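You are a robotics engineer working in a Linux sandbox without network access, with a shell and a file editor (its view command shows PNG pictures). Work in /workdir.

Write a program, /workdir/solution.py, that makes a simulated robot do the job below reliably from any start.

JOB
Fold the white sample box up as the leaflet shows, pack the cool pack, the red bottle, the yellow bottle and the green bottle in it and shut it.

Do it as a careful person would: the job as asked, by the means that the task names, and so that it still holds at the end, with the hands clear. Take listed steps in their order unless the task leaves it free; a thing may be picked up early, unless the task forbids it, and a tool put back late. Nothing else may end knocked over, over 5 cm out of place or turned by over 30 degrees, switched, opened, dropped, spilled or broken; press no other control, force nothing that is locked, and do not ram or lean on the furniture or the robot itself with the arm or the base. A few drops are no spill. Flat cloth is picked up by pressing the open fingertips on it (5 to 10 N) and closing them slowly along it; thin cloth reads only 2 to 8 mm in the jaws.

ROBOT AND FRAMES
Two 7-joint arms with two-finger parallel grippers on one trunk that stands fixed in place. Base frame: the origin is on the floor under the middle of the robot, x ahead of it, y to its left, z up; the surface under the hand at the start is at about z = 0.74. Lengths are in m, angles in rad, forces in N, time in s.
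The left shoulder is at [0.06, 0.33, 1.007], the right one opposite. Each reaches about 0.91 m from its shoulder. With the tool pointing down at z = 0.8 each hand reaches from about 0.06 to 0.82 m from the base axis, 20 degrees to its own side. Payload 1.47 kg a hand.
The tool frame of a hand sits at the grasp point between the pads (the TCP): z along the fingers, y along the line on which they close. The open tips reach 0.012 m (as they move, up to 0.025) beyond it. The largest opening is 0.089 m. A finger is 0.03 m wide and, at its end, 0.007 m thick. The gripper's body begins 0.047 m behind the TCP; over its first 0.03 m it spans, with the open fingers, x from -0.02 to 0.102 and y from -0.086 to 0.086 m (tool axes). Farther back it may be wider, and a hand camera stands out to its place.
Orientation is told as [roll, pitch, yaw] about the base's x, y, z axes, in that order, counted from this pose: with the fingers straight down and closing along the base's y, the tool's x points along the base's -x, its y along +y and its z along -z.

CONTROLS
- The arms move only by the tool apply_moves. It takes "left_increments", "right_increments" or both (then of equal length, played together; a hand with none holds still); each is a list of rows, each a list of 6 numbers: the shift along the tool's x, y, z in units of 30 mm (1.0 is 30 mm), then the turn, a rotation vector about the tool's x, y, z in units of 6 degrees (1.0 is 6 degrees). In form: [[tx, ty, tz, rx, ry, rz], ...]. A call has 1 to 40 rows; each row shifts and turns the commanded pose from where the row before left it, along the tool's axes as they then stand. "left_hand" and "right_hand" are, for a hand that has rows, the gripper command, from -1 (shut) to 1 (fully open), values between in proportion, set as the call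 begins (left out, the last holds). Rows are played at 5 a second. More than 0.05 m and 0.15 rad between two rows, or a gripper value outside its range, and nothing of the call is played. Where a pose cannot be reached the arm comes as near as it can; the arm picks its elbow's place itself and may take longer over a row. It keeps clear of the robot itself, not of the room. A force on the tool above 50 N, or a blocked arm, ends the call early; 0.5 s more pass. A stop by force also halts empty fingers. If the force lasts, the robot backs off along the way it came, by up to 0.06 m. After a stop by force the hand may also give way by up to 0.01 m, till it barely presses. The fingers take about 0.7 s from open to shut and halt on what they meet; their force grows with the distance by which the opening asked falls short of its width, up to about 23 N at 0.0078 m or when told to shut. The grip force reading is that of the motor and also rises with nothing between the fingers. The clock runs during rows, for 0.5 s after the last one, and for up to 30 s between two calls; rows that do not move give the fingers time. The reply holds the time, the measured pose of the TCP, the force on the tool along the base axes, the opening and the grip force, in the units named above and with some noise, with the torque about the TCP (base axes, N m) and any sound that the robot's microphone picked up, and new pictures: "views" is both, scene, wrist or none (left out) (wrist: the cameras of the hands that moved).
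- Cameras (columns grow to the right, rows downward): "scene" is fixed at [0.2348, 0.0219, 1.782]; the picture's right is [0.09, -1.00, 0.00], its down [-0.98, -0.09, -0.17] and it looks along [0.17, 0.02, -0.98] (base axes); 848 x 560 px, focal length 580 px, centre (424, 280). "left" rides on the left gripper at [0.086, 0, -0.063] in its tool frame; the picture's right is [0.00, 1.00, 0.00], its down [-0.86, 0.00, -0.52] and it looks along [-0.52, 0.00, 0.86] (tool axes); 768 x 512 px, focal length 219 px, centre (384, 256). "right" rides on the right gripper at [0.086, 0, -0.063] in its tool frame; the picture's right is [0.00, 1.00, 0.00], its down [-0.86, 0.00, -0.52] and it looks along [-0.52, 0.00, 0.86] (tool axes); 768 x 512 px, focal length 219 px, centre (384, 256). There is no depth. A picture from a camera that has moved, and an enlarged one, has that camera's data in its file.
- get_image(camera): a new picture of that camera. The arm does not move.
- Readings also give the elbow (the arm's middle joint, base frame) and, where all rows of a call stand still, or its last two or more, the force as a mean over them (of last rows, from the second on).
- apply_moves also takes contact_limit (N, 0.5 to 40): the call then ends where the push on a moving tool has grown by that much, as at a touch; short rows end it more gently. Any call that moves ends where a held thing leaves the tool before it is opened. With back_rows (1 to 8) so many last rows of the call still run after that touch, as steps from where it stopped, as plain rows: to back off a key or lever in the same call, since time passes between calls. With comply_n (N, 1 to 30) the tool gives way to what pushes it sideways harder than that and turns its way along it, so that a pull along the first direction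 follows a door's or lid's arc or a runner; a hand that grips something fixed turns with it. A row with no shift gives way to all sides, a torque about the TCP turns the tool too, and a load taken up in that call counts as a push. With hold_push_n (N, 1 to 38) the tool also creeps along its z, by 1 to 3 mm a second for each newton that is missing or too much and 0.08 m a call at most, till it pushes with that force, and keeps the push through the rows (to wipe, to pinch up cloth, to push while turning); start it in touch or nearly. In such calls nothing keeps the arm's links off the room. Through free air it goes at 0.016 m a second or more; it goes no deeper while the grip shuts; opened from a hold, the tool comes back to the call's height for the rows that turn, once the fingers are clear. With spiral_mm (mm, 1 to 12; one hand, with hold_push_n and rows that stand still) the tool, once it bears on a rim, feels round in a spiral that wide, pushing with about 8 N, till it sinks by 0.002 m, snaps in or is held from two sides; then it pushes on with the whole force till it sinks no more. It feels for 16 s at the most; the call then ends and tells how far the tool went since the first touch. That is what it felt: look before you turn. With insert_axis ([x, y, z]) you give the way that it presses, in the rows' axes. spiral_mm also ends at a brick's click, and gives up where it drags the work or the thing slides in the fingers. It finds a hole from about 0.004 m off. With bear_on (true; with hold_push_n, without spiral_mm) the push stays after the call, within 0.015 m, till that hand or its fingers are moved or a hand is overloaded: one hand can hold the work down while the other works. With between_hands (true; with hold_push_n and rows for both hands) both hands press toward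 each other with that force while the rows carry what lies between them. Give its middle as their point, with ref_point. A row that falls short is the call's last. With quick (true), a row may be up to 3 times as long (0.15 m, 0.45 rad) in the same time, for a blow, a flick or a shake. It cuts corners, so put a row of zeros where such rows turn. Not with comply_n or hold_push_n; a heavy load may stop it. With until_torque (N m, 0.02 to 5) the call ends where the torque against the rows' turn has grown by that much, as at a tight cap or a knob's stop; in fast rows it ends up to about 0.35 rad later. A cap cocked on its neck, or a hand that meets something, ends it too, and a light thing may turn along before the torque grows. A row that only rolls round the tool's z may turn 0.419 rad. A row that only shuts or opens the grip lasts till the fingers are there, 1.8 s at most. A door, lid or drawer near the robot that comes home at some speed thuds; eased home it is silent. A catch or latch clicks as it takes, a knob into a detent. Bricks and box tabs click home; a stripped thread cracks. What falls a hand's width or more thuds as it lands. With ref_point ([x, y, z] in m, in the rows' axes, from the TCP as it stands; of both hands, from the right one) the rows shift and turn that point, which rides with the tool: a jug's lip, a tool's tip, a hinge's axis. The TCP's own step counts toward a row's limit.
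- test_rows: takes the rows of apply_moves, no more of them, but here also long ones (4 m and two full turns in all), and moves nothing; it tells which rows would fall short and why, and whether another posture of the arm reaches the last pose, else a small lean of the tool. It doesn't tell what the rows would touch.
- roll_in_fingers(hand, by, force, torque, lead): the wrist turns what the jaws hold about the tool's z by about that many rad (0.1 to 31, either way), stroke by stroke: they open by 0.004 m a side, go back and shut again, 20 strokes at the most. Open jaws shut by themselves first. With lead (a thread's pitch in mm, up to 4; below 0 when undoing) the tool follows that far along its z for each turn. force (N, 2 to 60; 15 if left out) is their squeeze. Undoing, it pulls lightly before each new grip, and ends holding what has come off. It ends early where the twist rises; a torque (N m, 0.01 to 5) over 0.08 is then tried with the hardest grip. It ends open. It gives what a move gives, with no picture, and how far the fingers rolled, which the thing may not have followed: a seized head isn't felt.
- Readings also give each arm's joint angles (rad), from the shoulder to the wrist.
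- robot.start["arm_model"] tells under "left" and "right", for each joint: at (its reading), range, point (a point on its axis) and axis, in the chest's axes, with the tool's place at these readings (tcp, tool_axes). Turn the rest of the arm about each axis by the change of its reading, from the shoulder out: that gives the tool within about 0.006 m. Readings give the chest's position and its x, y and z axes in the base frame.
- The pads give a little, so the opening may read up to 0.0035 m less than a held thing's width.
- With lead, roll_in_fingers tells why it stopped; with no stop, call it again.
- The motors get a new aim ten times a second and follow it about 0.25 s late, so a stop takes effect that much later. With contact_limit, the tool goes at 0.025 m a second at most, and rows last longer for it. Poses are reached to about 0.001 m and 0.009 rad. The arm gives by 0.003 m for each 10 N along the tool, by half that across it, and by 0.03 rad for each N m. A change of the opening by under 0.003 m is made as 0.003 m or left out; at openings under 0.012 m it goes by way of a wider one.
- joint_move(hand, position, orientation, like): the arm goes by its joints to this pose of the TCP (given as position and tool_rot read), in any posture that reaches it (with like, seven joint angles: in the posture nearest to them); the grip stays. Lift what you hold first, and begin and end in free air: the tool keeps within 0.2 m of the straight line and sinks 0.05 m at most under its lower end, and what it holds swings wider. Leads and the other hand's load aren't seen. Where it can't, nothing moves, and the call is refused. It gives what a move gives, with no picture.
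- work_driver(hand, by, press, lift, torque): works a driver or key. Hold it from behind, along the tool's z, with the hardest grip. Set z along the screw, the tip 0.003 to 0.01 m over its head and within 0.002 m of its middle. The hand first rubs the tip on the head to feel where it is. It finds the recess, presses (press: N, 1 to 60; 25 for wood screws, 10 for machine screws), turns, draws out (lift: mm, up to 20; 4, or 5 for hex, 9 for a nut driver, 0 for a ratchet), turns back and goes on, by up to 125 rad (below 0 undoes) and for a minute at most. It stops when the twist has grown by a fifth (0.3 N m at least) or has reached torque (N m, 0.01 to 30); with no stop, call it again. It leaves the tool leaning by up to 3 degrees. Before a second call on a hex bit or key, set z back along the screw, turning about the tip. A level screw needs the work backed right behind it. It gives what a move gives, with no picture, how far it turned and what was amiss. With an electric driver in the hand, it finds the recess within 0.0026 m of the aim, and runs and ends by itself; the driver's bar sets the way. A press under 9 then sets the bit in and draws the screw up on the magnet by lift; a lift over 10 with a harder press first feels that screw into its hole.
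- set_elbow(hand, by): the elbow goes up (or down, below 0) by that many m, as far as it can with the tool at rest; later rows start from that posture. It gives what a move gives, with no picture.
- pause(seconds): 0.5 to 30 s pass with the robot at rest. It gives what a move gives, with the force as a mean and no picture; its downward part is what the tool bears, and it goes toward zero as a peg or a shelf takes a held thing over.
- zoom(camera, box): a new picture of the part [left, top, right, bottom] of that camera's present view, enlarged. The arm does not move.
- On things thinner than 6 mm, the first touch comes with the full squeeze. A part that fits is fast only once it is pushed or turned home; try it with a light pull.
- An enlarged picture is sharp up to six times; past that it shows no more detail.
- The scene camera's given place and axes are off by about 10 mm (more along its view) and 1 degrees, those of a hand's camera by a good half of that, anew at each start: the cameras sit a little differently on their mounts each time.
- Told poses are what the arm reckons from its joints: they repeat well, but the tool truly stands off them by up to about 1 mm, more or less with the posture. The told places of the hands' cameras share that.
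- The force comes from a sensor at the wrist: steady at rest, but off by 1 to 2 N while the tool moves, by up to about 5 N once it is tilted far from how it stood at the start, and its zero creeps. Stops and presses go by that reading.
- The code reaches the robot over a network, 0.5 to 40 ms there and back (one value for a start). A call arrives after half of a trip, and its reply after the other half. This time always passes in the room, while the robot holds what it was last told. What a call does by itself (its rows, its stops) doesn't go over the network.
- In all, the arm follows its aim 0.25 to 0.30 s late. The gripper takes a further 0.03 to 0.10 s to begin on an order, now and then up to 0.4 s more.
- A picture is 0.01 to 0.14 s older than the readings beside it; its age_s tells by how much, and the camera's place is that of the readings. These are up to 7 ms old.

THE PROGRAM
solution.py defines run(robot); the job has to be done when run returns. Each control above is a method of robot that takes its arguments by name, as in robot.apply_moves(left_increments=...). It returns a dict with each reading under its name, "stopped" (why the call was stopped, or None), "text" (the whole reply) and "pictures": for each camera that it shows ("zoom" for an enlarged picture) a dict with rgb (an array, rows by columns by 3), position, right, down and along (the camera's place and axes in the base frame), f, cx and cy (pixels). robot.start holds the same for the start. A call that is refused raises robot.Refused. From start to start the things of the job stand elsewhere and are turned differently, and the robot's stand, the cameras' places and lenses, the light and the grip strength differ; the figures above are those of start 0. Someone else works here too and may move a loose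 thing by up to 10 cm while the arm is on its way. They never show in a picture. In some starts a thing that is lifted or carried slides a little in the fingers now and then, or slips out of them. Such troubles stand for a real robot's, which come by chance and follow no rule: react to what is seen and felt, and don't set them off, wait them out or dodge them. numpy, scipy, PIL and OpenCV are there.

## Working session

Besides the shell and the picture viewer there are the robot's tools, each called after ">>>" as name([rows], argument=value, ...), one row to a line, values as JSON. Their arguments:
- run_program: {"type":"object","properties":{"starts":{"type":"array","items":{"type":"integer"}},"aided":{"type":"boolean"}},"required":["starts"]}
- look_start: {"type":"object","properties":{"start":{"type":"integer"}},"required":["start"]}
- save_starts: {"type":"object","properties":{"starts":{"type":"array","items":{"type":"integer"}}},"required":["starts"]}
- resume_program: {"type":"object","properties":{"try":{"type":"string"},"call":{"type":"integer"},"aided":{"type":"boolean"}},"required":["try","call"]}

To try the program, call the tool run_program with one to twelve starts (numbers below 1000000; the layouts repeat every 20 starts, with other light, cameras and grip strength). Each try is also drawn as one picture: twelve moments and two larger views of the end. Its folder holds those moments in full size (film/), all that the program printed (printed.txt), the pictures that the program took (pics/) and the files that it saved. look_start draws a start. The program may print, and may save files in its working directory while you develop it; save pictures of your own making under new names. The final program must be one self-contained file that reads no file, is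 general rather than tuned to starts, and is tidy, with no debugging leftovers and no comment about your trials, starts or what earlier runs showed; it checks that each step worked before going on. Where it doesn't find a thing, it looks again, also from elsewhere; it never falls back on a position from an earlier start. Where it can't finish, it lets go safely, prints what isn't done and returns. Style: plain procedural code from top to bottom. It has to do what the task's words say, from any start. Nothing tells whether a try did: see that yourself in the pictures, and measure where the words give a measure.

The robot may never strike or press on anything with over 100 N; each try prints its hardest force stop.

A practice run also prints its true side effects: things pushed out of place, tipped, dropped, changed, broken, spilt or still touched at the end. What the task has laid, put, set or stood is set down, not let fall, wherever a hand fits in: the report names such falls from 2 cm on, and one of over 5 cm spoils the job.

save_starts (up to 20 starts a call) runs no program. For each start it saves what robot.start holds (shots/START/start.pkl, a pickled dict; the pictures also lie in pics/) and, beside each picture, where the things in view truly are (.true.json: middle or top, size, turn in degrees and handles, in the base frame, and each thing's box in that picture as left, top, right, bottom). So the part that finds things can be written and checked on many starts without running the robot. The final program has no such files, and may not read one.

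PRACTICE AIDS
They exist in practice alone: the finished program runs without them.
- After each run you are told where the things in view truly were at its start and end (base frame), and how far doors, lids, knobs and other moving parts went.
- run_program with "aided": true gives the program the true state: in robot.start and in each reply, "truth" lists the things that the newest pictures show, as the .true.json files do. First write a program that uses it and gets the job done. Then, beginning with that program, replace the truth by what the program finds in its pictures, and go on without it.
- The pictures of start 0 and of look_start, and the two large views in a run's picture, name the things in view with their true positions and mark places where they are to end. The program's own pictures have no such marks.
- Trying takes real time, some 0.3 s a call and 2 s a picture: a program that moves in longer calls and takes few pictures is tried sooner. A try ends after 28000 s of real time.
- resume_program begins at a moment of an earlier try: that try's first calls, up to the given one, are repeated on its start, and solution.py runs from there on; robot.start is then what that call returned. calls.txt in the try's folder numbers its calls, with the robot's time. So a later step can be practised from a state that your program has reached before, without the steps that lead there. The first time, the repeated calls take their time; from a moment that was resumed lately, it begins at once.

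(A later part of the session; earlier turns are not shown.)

View /workdir/shots/0/pics/000_left.png

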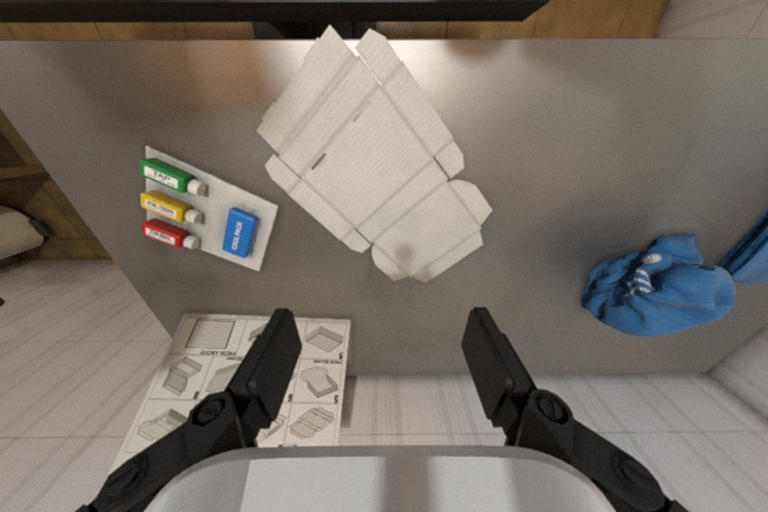

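View /workdir/shots/5/pics/000_right.png

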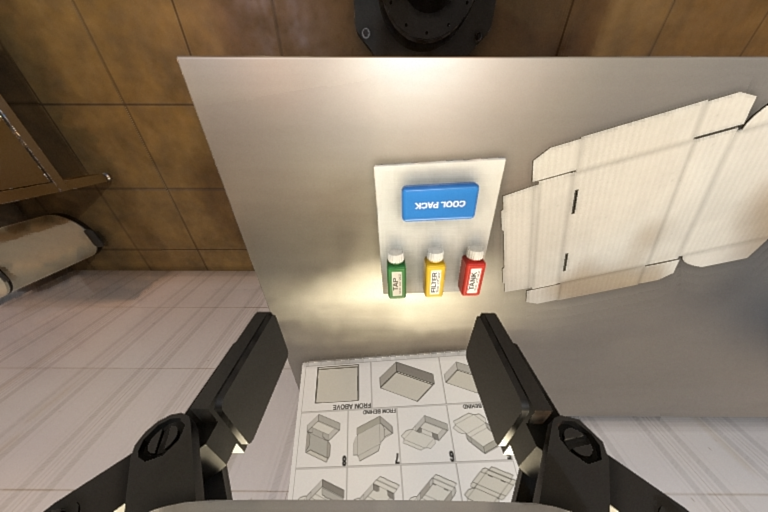

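```bash
cd /workdir; ls runs/004_start6 runs/004_start6/pics runs/026_start6/pics | head -100; python3 - <<'E'
import pickle
s=pickle.load(open('shots/0/start.pkl','rb'))
print(s.keys())
print(s['text'][:3000])
for n in range(20):
    s=pickle.load(open(f'shots/{n}/start.pkl','rb'))
    p=s['pictures']
    print(n, s['left_position'], s['right_position'], s['left_tool_rot'], p['left']['f'], p['right']['f'], p['left']['rgb'].shape, s['chest position'])
E
```

```text
runs/004_start6:
calls.txt
film
film.png
g0.pkl
g0.png
g1.pkl
g1.png
g2.pkl
g2.png
g3.pkl
g3.png
g4.pkl
g4.png
g5.pkl
g5.png
pics
printed.txt
solution.py
top.pkl
top.png
z0.pkl
z0.png
z1.pkl
z1.png
z2.pkl
z2.png
z3.pkl
z3.png
z4.pkl
z4.png
z5.pkl
z5.png

runs/004_start6/pics:
000_left.json
000_left.png
000_right.json
000_right.png
000_scene.json
000_scene.png
001_left.json
001_left.png
002_zoom.json
002_zoom.png
003_zoom.json
003_zoom.png
004_zoom.json
004_zoom.png
005_zoom.json
005_zoom.png
006_zoom.json
006_zoom.png
007_zoom.json
007_zoom.png
010_left.json
010_left.png
011_zoom.json
011_zoom.png
013_zoom.json
013_zoom.png
016_zoom.json
016_zoom.png
018_zoom.json
018_zoom.png
020_zoom.json
020_zoom.png

runs/026_start6/pics:
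013_scene.json
013_scene.png
014_scene.json
014_scene.png
036_scene.json
036_scene.png
041_scene.json
041_scene.png
058_scene.json
058_scene.png
063_scene.json
063_scene.png
072_scene.json
072_scene.png
074_scene.json
074_scene.png
078_scene.json
078_scene.png
087_scene.json
087_scene.png
089_scene.json
089_scene.png
093_scene.json
093_scene.png
098_scene.json
098_scene.png
101_scene.json
101_scene.png
103_scene.json
103_scene.png
107_scene.json
dict_keys(['stopped', 'text', 'time', 'left_position', 'left_tool_rot', 'left_force', 'left_moment', 'left_finger_gap', 'left_grasp_force', 'left_joint angles', 'left_elbow', 'right_position', 'right_tool_rot', 'right_force', 'right_moment', 'right_finger_gap', 'right_grasp_force', 'right_joint angles', 'right_elbow', 'chest position', 'chest axes', 'pictures', 'arm_model'])
time: 0.0
left_position: [0.3933, 0.2437, 1.0838]
left_tool_rot: [0.0, 0.002, 0.0]
left_force: [0.0, 0.0, -0.1]
left_moment: [0.0, 0.0, 0.0]
left_finger_gap: 0.0888
left_grasp_force: 0.0
left_joint angles: [1.506, -0.812, -0.806, 2.098, -0.553, 1.66, -2.313]
left_elbow: [0.086, 0.5189, 1.2351]
right_position: [0.4311, -0.1689, 1.0049]
right_tool_rot: [0.0, 0.0, 0.0]
right_force: [0.0, -0.1, 0.0]
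right_moment: [0.01, 0.0, 0.0]
right_finger_gap: 0.0888
right_grasp_force: 0.0
right_joint angles: [1.442, -0.414, -0.895, 2.171, -0.337, 1.253, -2.443]
right_elbow: [0.09, -0.4221, 1.289]
chest position: [-0.0001, -0.0001, 1.007]
chest axes: [[1.0, 0.0004, 0.0], [-0.0004, 1.0, 0.0], [0.0, 0.0, 1.0]]
0 [0.3933, 0.2437, 1.0838] [0.4311, -0.1689, 1.0049] [0.0, 0.002, 0.0] 219.0 219.0 (512, 768, 3) [-0.0001, -0.0001, 1.007]
1 [0.4275, 0.1784, 1.0765] [0.4397, -0.1437, 1.0138] [0.0, -0.002, 0.0] 219.0 219.0 (512, 768, 3) [-0.0001, -0.0001, 1.0071]
2 [0.4061, 0.2222, 1.0394] [0.4459, -0.1239, 1.0527] [-0.002, 0.0, 0.0] 219.0 219.0 (512, 768, 3) [0.0001, 0.0001, 1.0071]
3 [0.5642, 0.2498, 0.9872] [0.4996, -0.2301, 0.9966] [0.0, -0.002, 0.002] 219.0 219.0 (512, 768, 3) [-0.0001, -0.0001, 1.007]
4 [0.4183, 0.1988, 1.056] [0.4406, -0.1418, 1.0448] [0.0, 0.0, 0.001] 219.0 219.0 (512, 768, 3) [0.0001, 0.0, 1.007]
5 [0.3968, 0.2378, 1.0778] [0.4439, -0.1276, 0.9915] [-0.002, 0.0, 0.0] 219.0 219.0 (512, 768, 3) [0.0001, -0.0002, 1.0071]
6 [0.4426, 0.135, 1.0546] [0.4336, -0.3113, 1.0275] [0.0, 0.0, 0.002] 219.0 219.0 (512, 768, 3) [0.0001, 0.0001, 1.0069]
7 [0.39, 0.2488, 1.06] [0.4423, -0.1365, 1.0645] [0.0, 0.0, 0.0] 219.0 219.0 (512, 768, 3) [0.0001, -0.0001, 1.0072]
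8 [0.3959, 0.2389, 1.0739] [0.4481, -0.1167, 1.0297] [-0.004, -0.002, 0.0] 219.0 219.0 (512, 768, 3) [0.0, -0.0002, 1.007]
9 [0.4909, 0.4233, 1.0614] [0.4576, -0.0685, 0.9963] [0.0, 0.0, 0.002] 219.0 219.0 (512, 768, 3) [0.0001, -0.0002, 1.0068]
10 [0.4198, 0.195, 1.0178] [0.5767, -0.1721, 0.9777] [-0.005, 0.002, 0.007] 219.0 219.0 (512, 768, 3) [-0.0001, -0.0002, 1.007]
11 [0.4845, 0.426, 0.9881] [0.3902, -0.0364, 1.0742] [0.0, 0.0, 0.002] 219.0 219.0 (512, 768, 3) [0.0001, -0.0, 1.007]
12 [0.4075, 0.2194, 1.0437] [0.4529, -0.095, 1.0423] [0.0, -0.002, 0.003] 219.0 219.0 (512, 768, 3) [0.0, 0.0002, 1.0072]
13 [0.436, 0.1559, 1.069] [0.4045, -0.2246, 1.0561] [0.0, 0.0, 0.002] 219.0 219.0 (512, 768, 3) [-0.0, 0.0001, 1.007]
14 [0.4487, 0.222, 1.0344] [0.4235, -0.186, 1.0377] [0.0, 0.0, 0.002] 219.0 219.0 (512, 768, 3) [-0.0001, -0.0001, 1.007]
15 [0.3655, 0.1399, 1.0831] [0.5002, -0.3348, 0.992] [0.0, 0.0, 0.0] 219.0 219.0 (512, 768, 3) [0.0001, 0.0001, 1.007]
16 [0.4019, 0.2298, 1.0826] [0.5884, -0.2919, 1.0029] [0.0, 0.0, 0.0] 219.0 219.0 (512, 768, 3) [0.0001, -0.0001, 1.007]
17 [0.4495, 0.1107, 0.9865] [0.4303, -0.1689, 1.0126] [0.002, -0.002, 0.002] 219.0 219.0 (512, 768, 3) [-0.0001, 0.0001, 1.007]
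18 [0.4302, 0.4539, 1.0708] [0.4624, -0.0233, 0.9922] [0.0, 0.001, 0.0] 219.0 219.0 (512, 768, 3) [0.0, -0.0001, 1.0068]
19 [0.3741, 0.272, 1.0834] [0.447, -0.1172, 1.0276] [0.0, 0.002, 0.0] 219.0 219.0 (512, 768, 3) [-0.0, -0.0, 1.0072]
```

```bash
cd /workdir; python3 - <<'E'
import pickle, numpy as np
from scipy.spatial.transform import Rotation as Rot
np.set_printoptions(precision=4,suppress=True,linewidth=170)
R0=np.diag([-1.,1,-1])
for n in range(8):
    s=pickle.load(open(f'shots/{n}/start.pkl','rb'))
    for h in ('left','right'):
        p=s['pictures'][h]; R=Rot.from_euler('xyz',s[h+'_tool_rot']).as_matrix()@R0
        print(n,h,R.T@(np.array(p['position'])-s[h+'_position']), R.T@p['along'], R.T@p['right'], s['pictures']['scene']['f'])
print({k:(v if k!='rgb' else 0) for k,v in p.items()})
E
for r in 026 027 028 029 030 031 032 033 034 035 037 041 042; do echo $r $(ls runs/${r}_start6/pics | grep -E '(left|right|zoom).png' | tr '\n' ' '); done; cat dev/mont.py; cat runs/004_start6/pics/002_zoom.json
```

```text
0 left [ 0.0867 -0.0004 -0.0617] [-0.5177  0.      0.8556] [-0.0012  1.     -0.0007] 580.5
0 right [ 0.0856 -0.0008 -0.0637] [-0.5177  0.      0.8556] [-0.0008  1.     -0.0005] 580.5
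1 left [ 0.0859 -0.0005 -0.0619] [-0.5162 -0.001   0.8564] [-0.0007  1.      0.0008] 538.5
1 right [ 0.0855  0.0005 -0.0642] [-0.5161 -0.0002  0.8566] [0.001  1.     0.0009] 538.5
2 left [ 0.0865 -0.0003 -0.0618] [-0.518   0.0021  0.8554] [-0.0005  1.     -0.0028] 704.1
2 right [ 0.0857 -0.0005 -0.0638] [-0.518   0.0017  0.8554] [-0.0003  1.     -0.0021] 704.1
3 left [ 0.0859  0.0003 -0.0622] [-0.5167  0.0006  0.8562] [-0.      1.     -0.0007] 484.0
3 right [ 0.0871  0.0003 -0.0638] [-0.518   0.0012  0.8554] [-0.0011  1.     -0.0021] 484.0
4 left [ 0.0867 -0.0001 -0.062 ] [-0.5171  0.0013  0.8559] [ 0.0011  1.     -0.0008] 769.3
4 right [ 0.0862 -0.0007 -0.0639] [-0.5163  0.0013  0.8564] [ 0.0011  1.     -0.0009] 769.3
5 left [ 0.0867 -0.     -0.0619] [-0.5174  0.0012  0.8558] [-0.0001  1.     -0.0015] 769.3
5 right [ 0.0863 -0.0009 -0.064 ] [-0.518   0.0009  0.8555] [-0.0015  1.     -0.0019] 769.3
6 left [ 0.0859  0.0005 -0.0625] [-0.5149  0.0002  0.8573] [-0.0011  1.     -0.0009] 562.2
6 right [ 0.0877  0.0005 -0.0631] [-0.5155  0.0009  0.8569] [-0.001   1.     -0.0016] 562.2
7 left [ 0.0866 -0.0003 -0.062 ] [-0.516   0.0012  0.8566] [-0.0004  1.     -0.0015] 671.7
7 right [ 0.0853 -0.0004 -0.0642] [-0.5158  0.0014  0.8567] [ 0.0007  1.     -0.0012] 671.7
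{'position': array([ 0.357 , -0.1367,  1.1287]), 'right': array([0.0013, 1.    , 0.0012]), 'down': array([ 0.8567, -0.0018,  0.5158]), 'along': array([ 0.5158,  0.0004, -0.8567]), 'f': 219.0, 'cx': 384.0, 'cy': 256.0, 'age_s': 0.037, 'rgb': 0}
026 116_right.png 119_right.png 122_right.png 135_right.png 138_right.png 141_right.png 144_right.png 147_right.png 150_right.png 153_right.png 157_right.png 161_left.png
027 120_right.png 123_right.png 126_right.png 139_right.png 142_right.png 145_right.png 148_right.png 151_right.png 154_right.png 157_right.png 161_right.png 165_left.png
028 127_right.png 130_right.png 134_right.png 137_right.png 140_right.png 143_right.png 146_right.png 149_right.png 152_right.png 156_right.png 160_left.png
029 126_right.png 129_right.png 132_right.png 135_right.png 138_right.png 141_right.png 144_right.png 148_right.png 151_right.png 154_right.png 157_right.png 160_right.png 163_right.png 166_right.png 170_right.png 174_left.png
030 126_right.png 129_right.png 132_right.png 135_right.png 138_right.png 141_right.png 144_right.png 147_right.png 150_right.png 153_right.png 156_right.png 160_left.png
031 126_right.png 129_right.png 132_right.png 135_right.png 139_right.png 143_left.png 147_left.png 150_left.png 153_left.png 157_left.png
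032 169_right.png 173_right.png 181_left.png 186_right.png 189_right.png 202_left.png 205_left.png 210_left.png 213_left.png 216_left.png 220_left.png 223_left.png 226_left.png 230_left.png
033 209_left.png 215_left.png 218_left.png 221_left.png 225_left.png 228_left.png 232_right.png 236_right.png 240_right.png 243_right.png 246_left.png 249_left.png 254_left.png 258_left.png 261_left.png 265_left.png 268_right.png 271_right.png
034 271_left.png 278_left.png 281_right.png 284_right.png 287_right.png 288_zoom.png
035 290_zoom.png 296_right.png 298_right.png 302_right.png 308_right.png 310_right.png 312_right.png 316_right.png 322_right.png 324_right.png 326_right.png 330_right.png 335_right.png 337_right.png 339_right.png 343_right.png 348_right.png
037 352_right.png 358_left.png 359_right.png 362_left.png 363_right.png 366_left.png 367_right.png 370_left.png 371_right.png 374_left.png 375_right.png 378_left.png 379_right.png 384_left.png 385_right.png 388_left.png 389_right.png 392_left.png 393_right.png
041 396_right.png 401_left.png 402_right.png 405_left.png 406_right.png 409_left.png 410_right.png 413_left.png 414_right.png 417_left.png 418_right.png 421_left.png 422_right.png 425_left.png 426_right.png 430_left.png 431_right.png 434_left.png 435_right.png 438_left.png 439_right.png
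042 427_right.png 431_left.png 432_right.png 436_left.png 437_right.png 440_left.png 441_right.png 444_left.png 445_right.png 448_left.png 449_right.png 452_left.png 453_right.png 456_left.png 457_right.png
import sys
from PIL import Image
cols=int(sys.argv[1]); w=int(sys.argv[2]); fs=sys.argv[3:]
ims=[Image.open(f).convert('RGB') for f in fs]
h=int(w*ims[0].height/ims[0].width)
W=Image.new('RGB',(cols*w,h*((len(fs)+cols-1)//cols)))
for i,im in enumerate(ims): W.paste(im.resize((w,h),Image.LANCZOS),((i%cols)*w,(i//cols)*h))
W.save('/tmp/m.png')
{"position": [0.4776, 0.2072, 1.0406], "right": [-0.0009, 1.0, 0.0016], "down": [1.0, 0.001, -0.0045], "along": [-0.0045, 0.0016, -1.0], "f": 700.9, "cx": 738.6, "cy": 444.5, "age_s": 0.047}
```

```bash
cd /workdir; python3 dev/mont.py 3 640 runs/031_start6/pics/126_right.png runs/031_start6/pics/157_left.png runs/032_start6/pics/173_right.png runs/032_start6/pics/205_left.png runs/034_start6/pics/284_right.png runs/035_start6/pics/343_right.png runs/037_start6/pics/393_right.png runs/042_start6/pics/453_right.png runs/042_start6/pics/457_right.png
```

```text
(no output)
```

View /tmp/m.png

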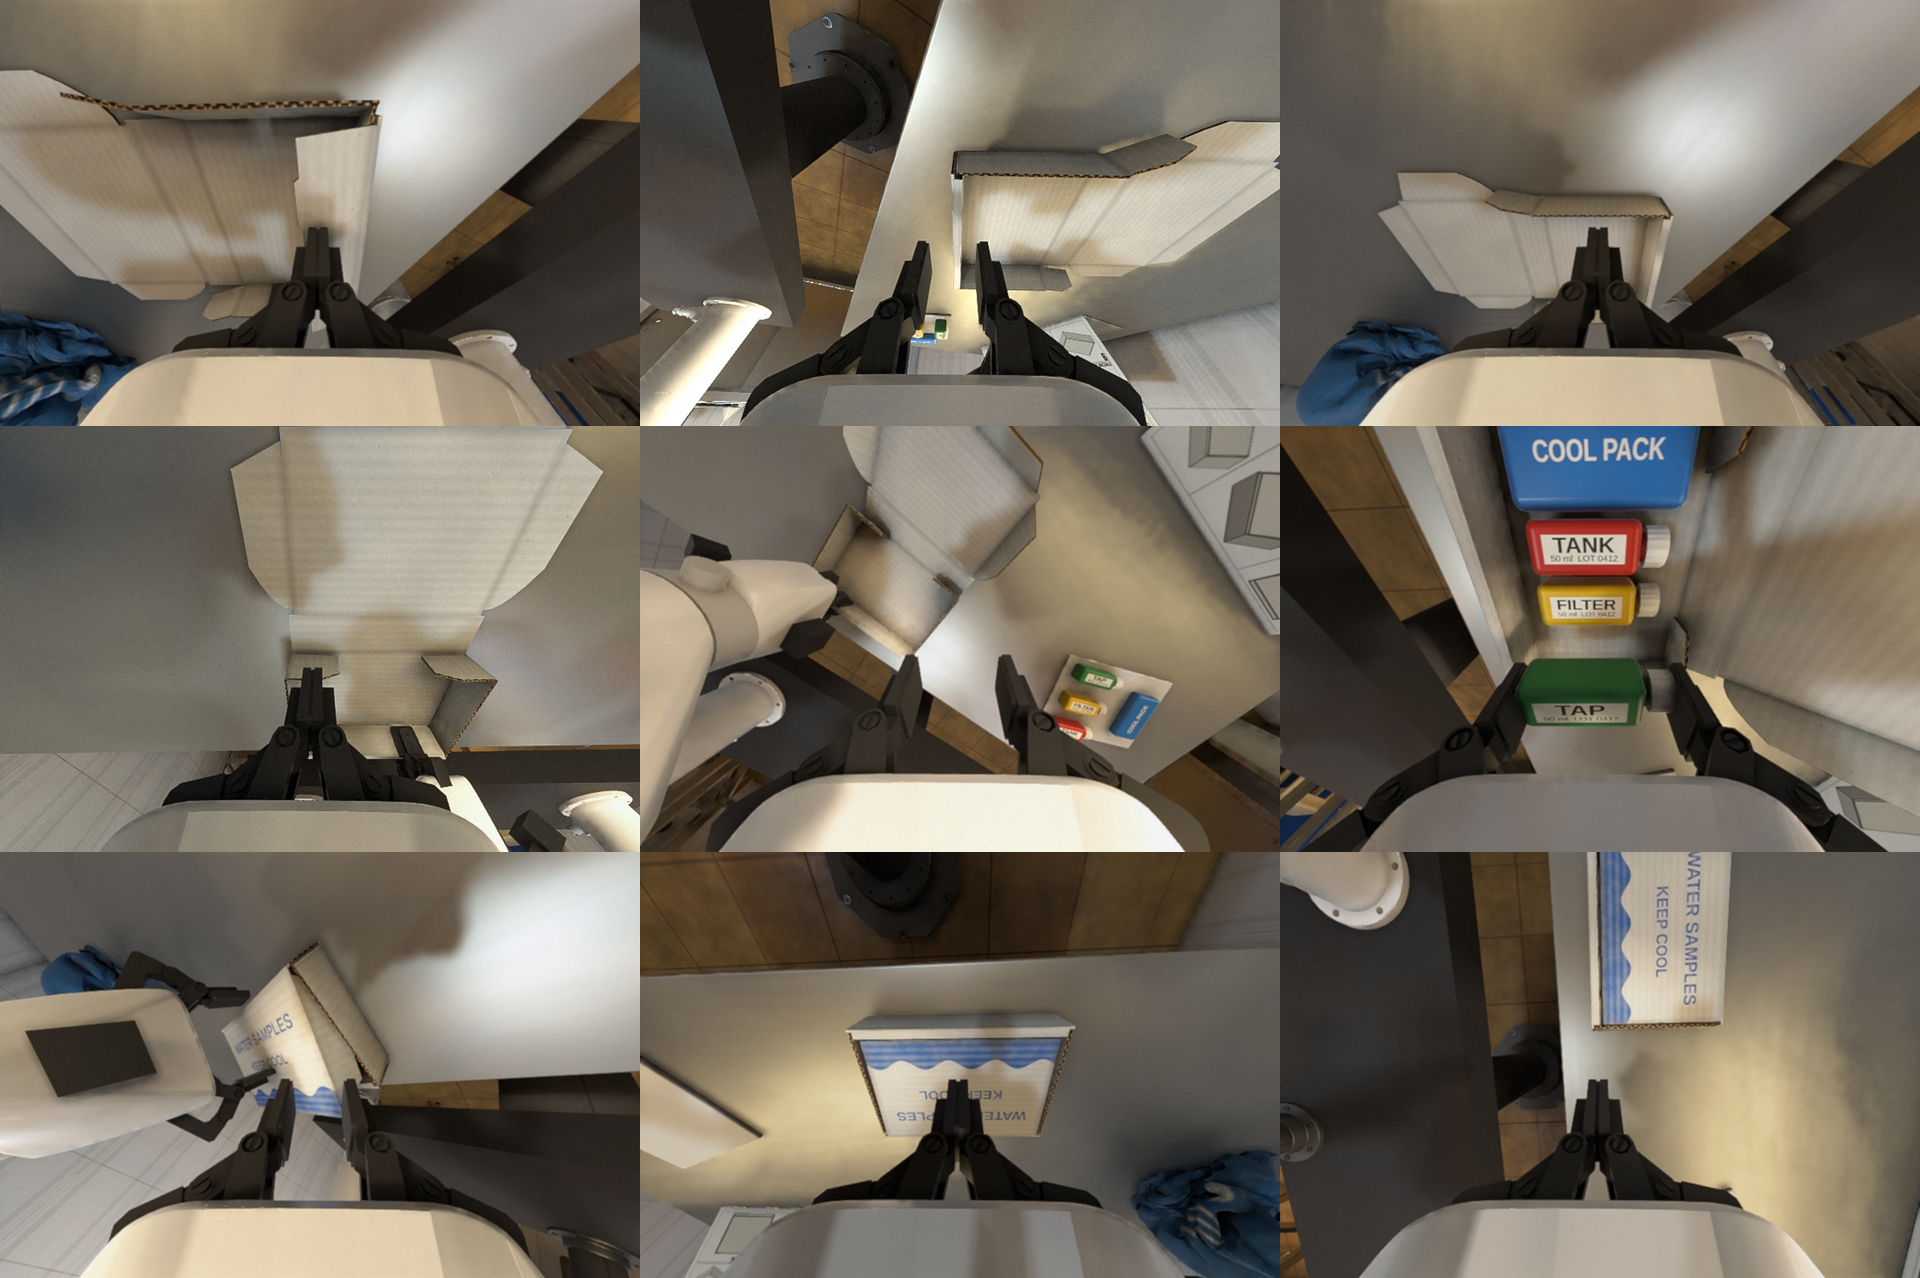

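```bash
cd /workdir; python3 dev/mont.py 2 900 runs/004_start6/top.png runs/004_start6/z0.png runs/004_start6/z3.png runs/034_start6/pics/288_zoom.png; python3 - <<'E'
import json
names=set()
for n in range(20):
    for c in ('left','right','scene'):
        for t in json.load(open(f'shots/{n}/pics/000_{c}.true.json'))['things']: names.add(t['name'])
print(names)
import numpy as np
for n in range(20):
    T={}
    for c in ('left','right','scene'):
        for t in json.load(open(f'shots/{n}/pics/000_{c}.true.json'))['things']: T[t['name']]=t
    b=T['white sample board']; a=np.radians(b['yaw']); R=np.array([[np.cos(a),np.sin(a)],[-np.sin(a),np.cos(a)]])
    print(n,b['centre'],b['yaw'],[((R@(np.array(T[k]['centre'][:2])-b['centre'][:2])*1000).round().tolist(),T[k]['yaw']-b['yaw']) for k in ('cool pack','red bottle','yellow bottle','green bottle')])
E
```

```text
{'white sample board', 'white sample box right front ear', 'white sample box lid', 'cool pack', 'white sample box inner wall', 'white sample box back wall', 'white sample box left lid wing', 'green bottle', 'yellow bottle', 'red bottle', 'white sample box left side', 'white sample box', 'white sample box right side', 'white sample box front wall', 'white sample box left back ear', 'white sample box lid flap', 'white sample box wall top', 'white sample box right back ear', 'white sample box left front ear', 'white sample box right lid wing', 'white sample box inside', 'box leaflet'}
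0 [0.454, -0.09, 0.744] 62.0 [([60.0, -1.0], 0.0), ([-54.0, -60.0], 0.0), ([-53.0, 0.0], 0.0), ([-53.0, 60.0], 0.0)]
1 [0.428, -0.122, 0.744] 27.0 [([60.0, -0.0], 0.0), ([-54.0, -60.0], 0.0), ([-54.0, 0.0], 0.0), ([-53.0, 61.0], 0.0)]
2 [0.563, -0.04, 0.744] 109.0 [([60.0, -1.0], 0.0), ([-53.0, -61.0], 0.0), ([-53.0, -1.0], 0.0), ([-53.0, 60.0], 0.0)]
3 [0.483, -0.142, 0.744] -6.0 [([60.0, 0.0], 0.0), ([-54.0, -60.0], 0.0), ([-53.0, 0.0], 0.0), ([-54.0, 61.0], 0.0)]
4 [0.438, -0.086, 0.744] 44.0 [([60.0, -1.0], 0.0), ([-53.0, -60.0], 0.0), ([-53.0, -0.0], 0.0), ([-53.0, 60.0], 0.0)]
5 [0.51, -0.048, 0.744] -177.0 [([59.0, -0.0], 0.0), ([-54.0, -60.0], 0.0), ([-54.0, -0.0], 0.0), ([-54.0, 60.0], 0.0)]
6 [0.497, -0.24, 0.744] -68.0 [([61.0, 0.0], 0.0), ([-53.0, -61.0], 0.0), ([-53.0, -0.0], 0.0), ([-54.0, 59.0], 0.0)]
7 [0.446, -0.135, 0.744] -127.0 [([60.0, 0.0], 0.0), ([-53.0, -60.0], 0.0), ([-54.0, -0.0], 0.0), ([-54.0, 60.0], 0.0)]
8 [0.466, -0.144, 0.744] 134.0 [([61.0, -0.0], 0.0), ([-53.0, -60.0], 0.0), ([-53.0, -0.0], 0.0), ([-53.0, 61.0], 0.0)]
9 [0.415, -0.081, 0.744] 73.0 [([60.0, 1.0], 0.0), ([-53.0, -60.0], 0.0), ([-53.0, -1.0], 0.0), ([-54.0, 60.0], 0.0)]
10 [0.473, -0.106, 0.744] 77.0 [([60.0, -1.0], 0.0), ([-54.0, -60.0], 0.0), ([-53.0, -0.0], 0.0), ([-54.0, 59.0], 0.0)]
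11 [0.435, 0.0, 0.744] 177.0 [([60.0, 0.0], 0.0), ([-53.0, -61.0], 0.0), ([-53.0, -1.0], 0.0), ([-53.0, 59.0], 0.0)]
12 [0.479, -0.065, 0.744] -77.0 [([60.0, -1.0], 0.0), ([-54.0, -60.0], 0.0), ([-53.0, 0.0], 0.0), ([-53.0, 59.0], 0.0)]
13 [0.416, -0.163, 0.744] 43.0 [([60.0, -0.0], 0.0), ([-54.0, -59.0], 0.0), ([-54.0, 1.0], 0.0), ([-53.0, 60.0], 0.0)]
14 [0.365, -0.128, 0.744] 6.0 [([60.0, -0.0], 0.0), ([-54.0, -61.0], 0.0), ([-53.0, -0.0], 0.0), ([-54.0, 60.0], 0.0)]
15 [0.541, -0.167, 0.744] 49.0 [([60.0, -1.0], 0.0), ([-54.0, -60.0], 0.0), ([-53.0, 0.0], 0.0), ([-53.0, 60.0], 0.0)]
16 [0.473, -0.148, 0.744] -136.0 [([61.0, -0.0], 0.0), ([-53.0, -60.0], 0.0), ([-54.0, 0.0], 0.0), ([-53.0, 61.0], 0.0)]
17 [0.52, -0.196, 0.744] 82.0 [([60.0, -1.0], 0.0), ([-54.0, -60.0], 0.0), ([-53.0, -0.0], 0.0), ([-53.0, 60.0], 0.0)]
18 [0.457, -0.029, 0.744] -34.0 [([59.0, 0.0], 0.0), ([-53.0, -60.0], 0.0), ([-54.0, -0.0], 0.0), ([-54.0, 60.0], 0.0)]
19 [0.609, -0.093, 0.744] 2.0 [([60.0, -0.0], 0.0), ([-53.0, -60.0], 0.0), ([-53.0, -0.0], 0.0), ([-53.0, 60.0], 0.0)]
```

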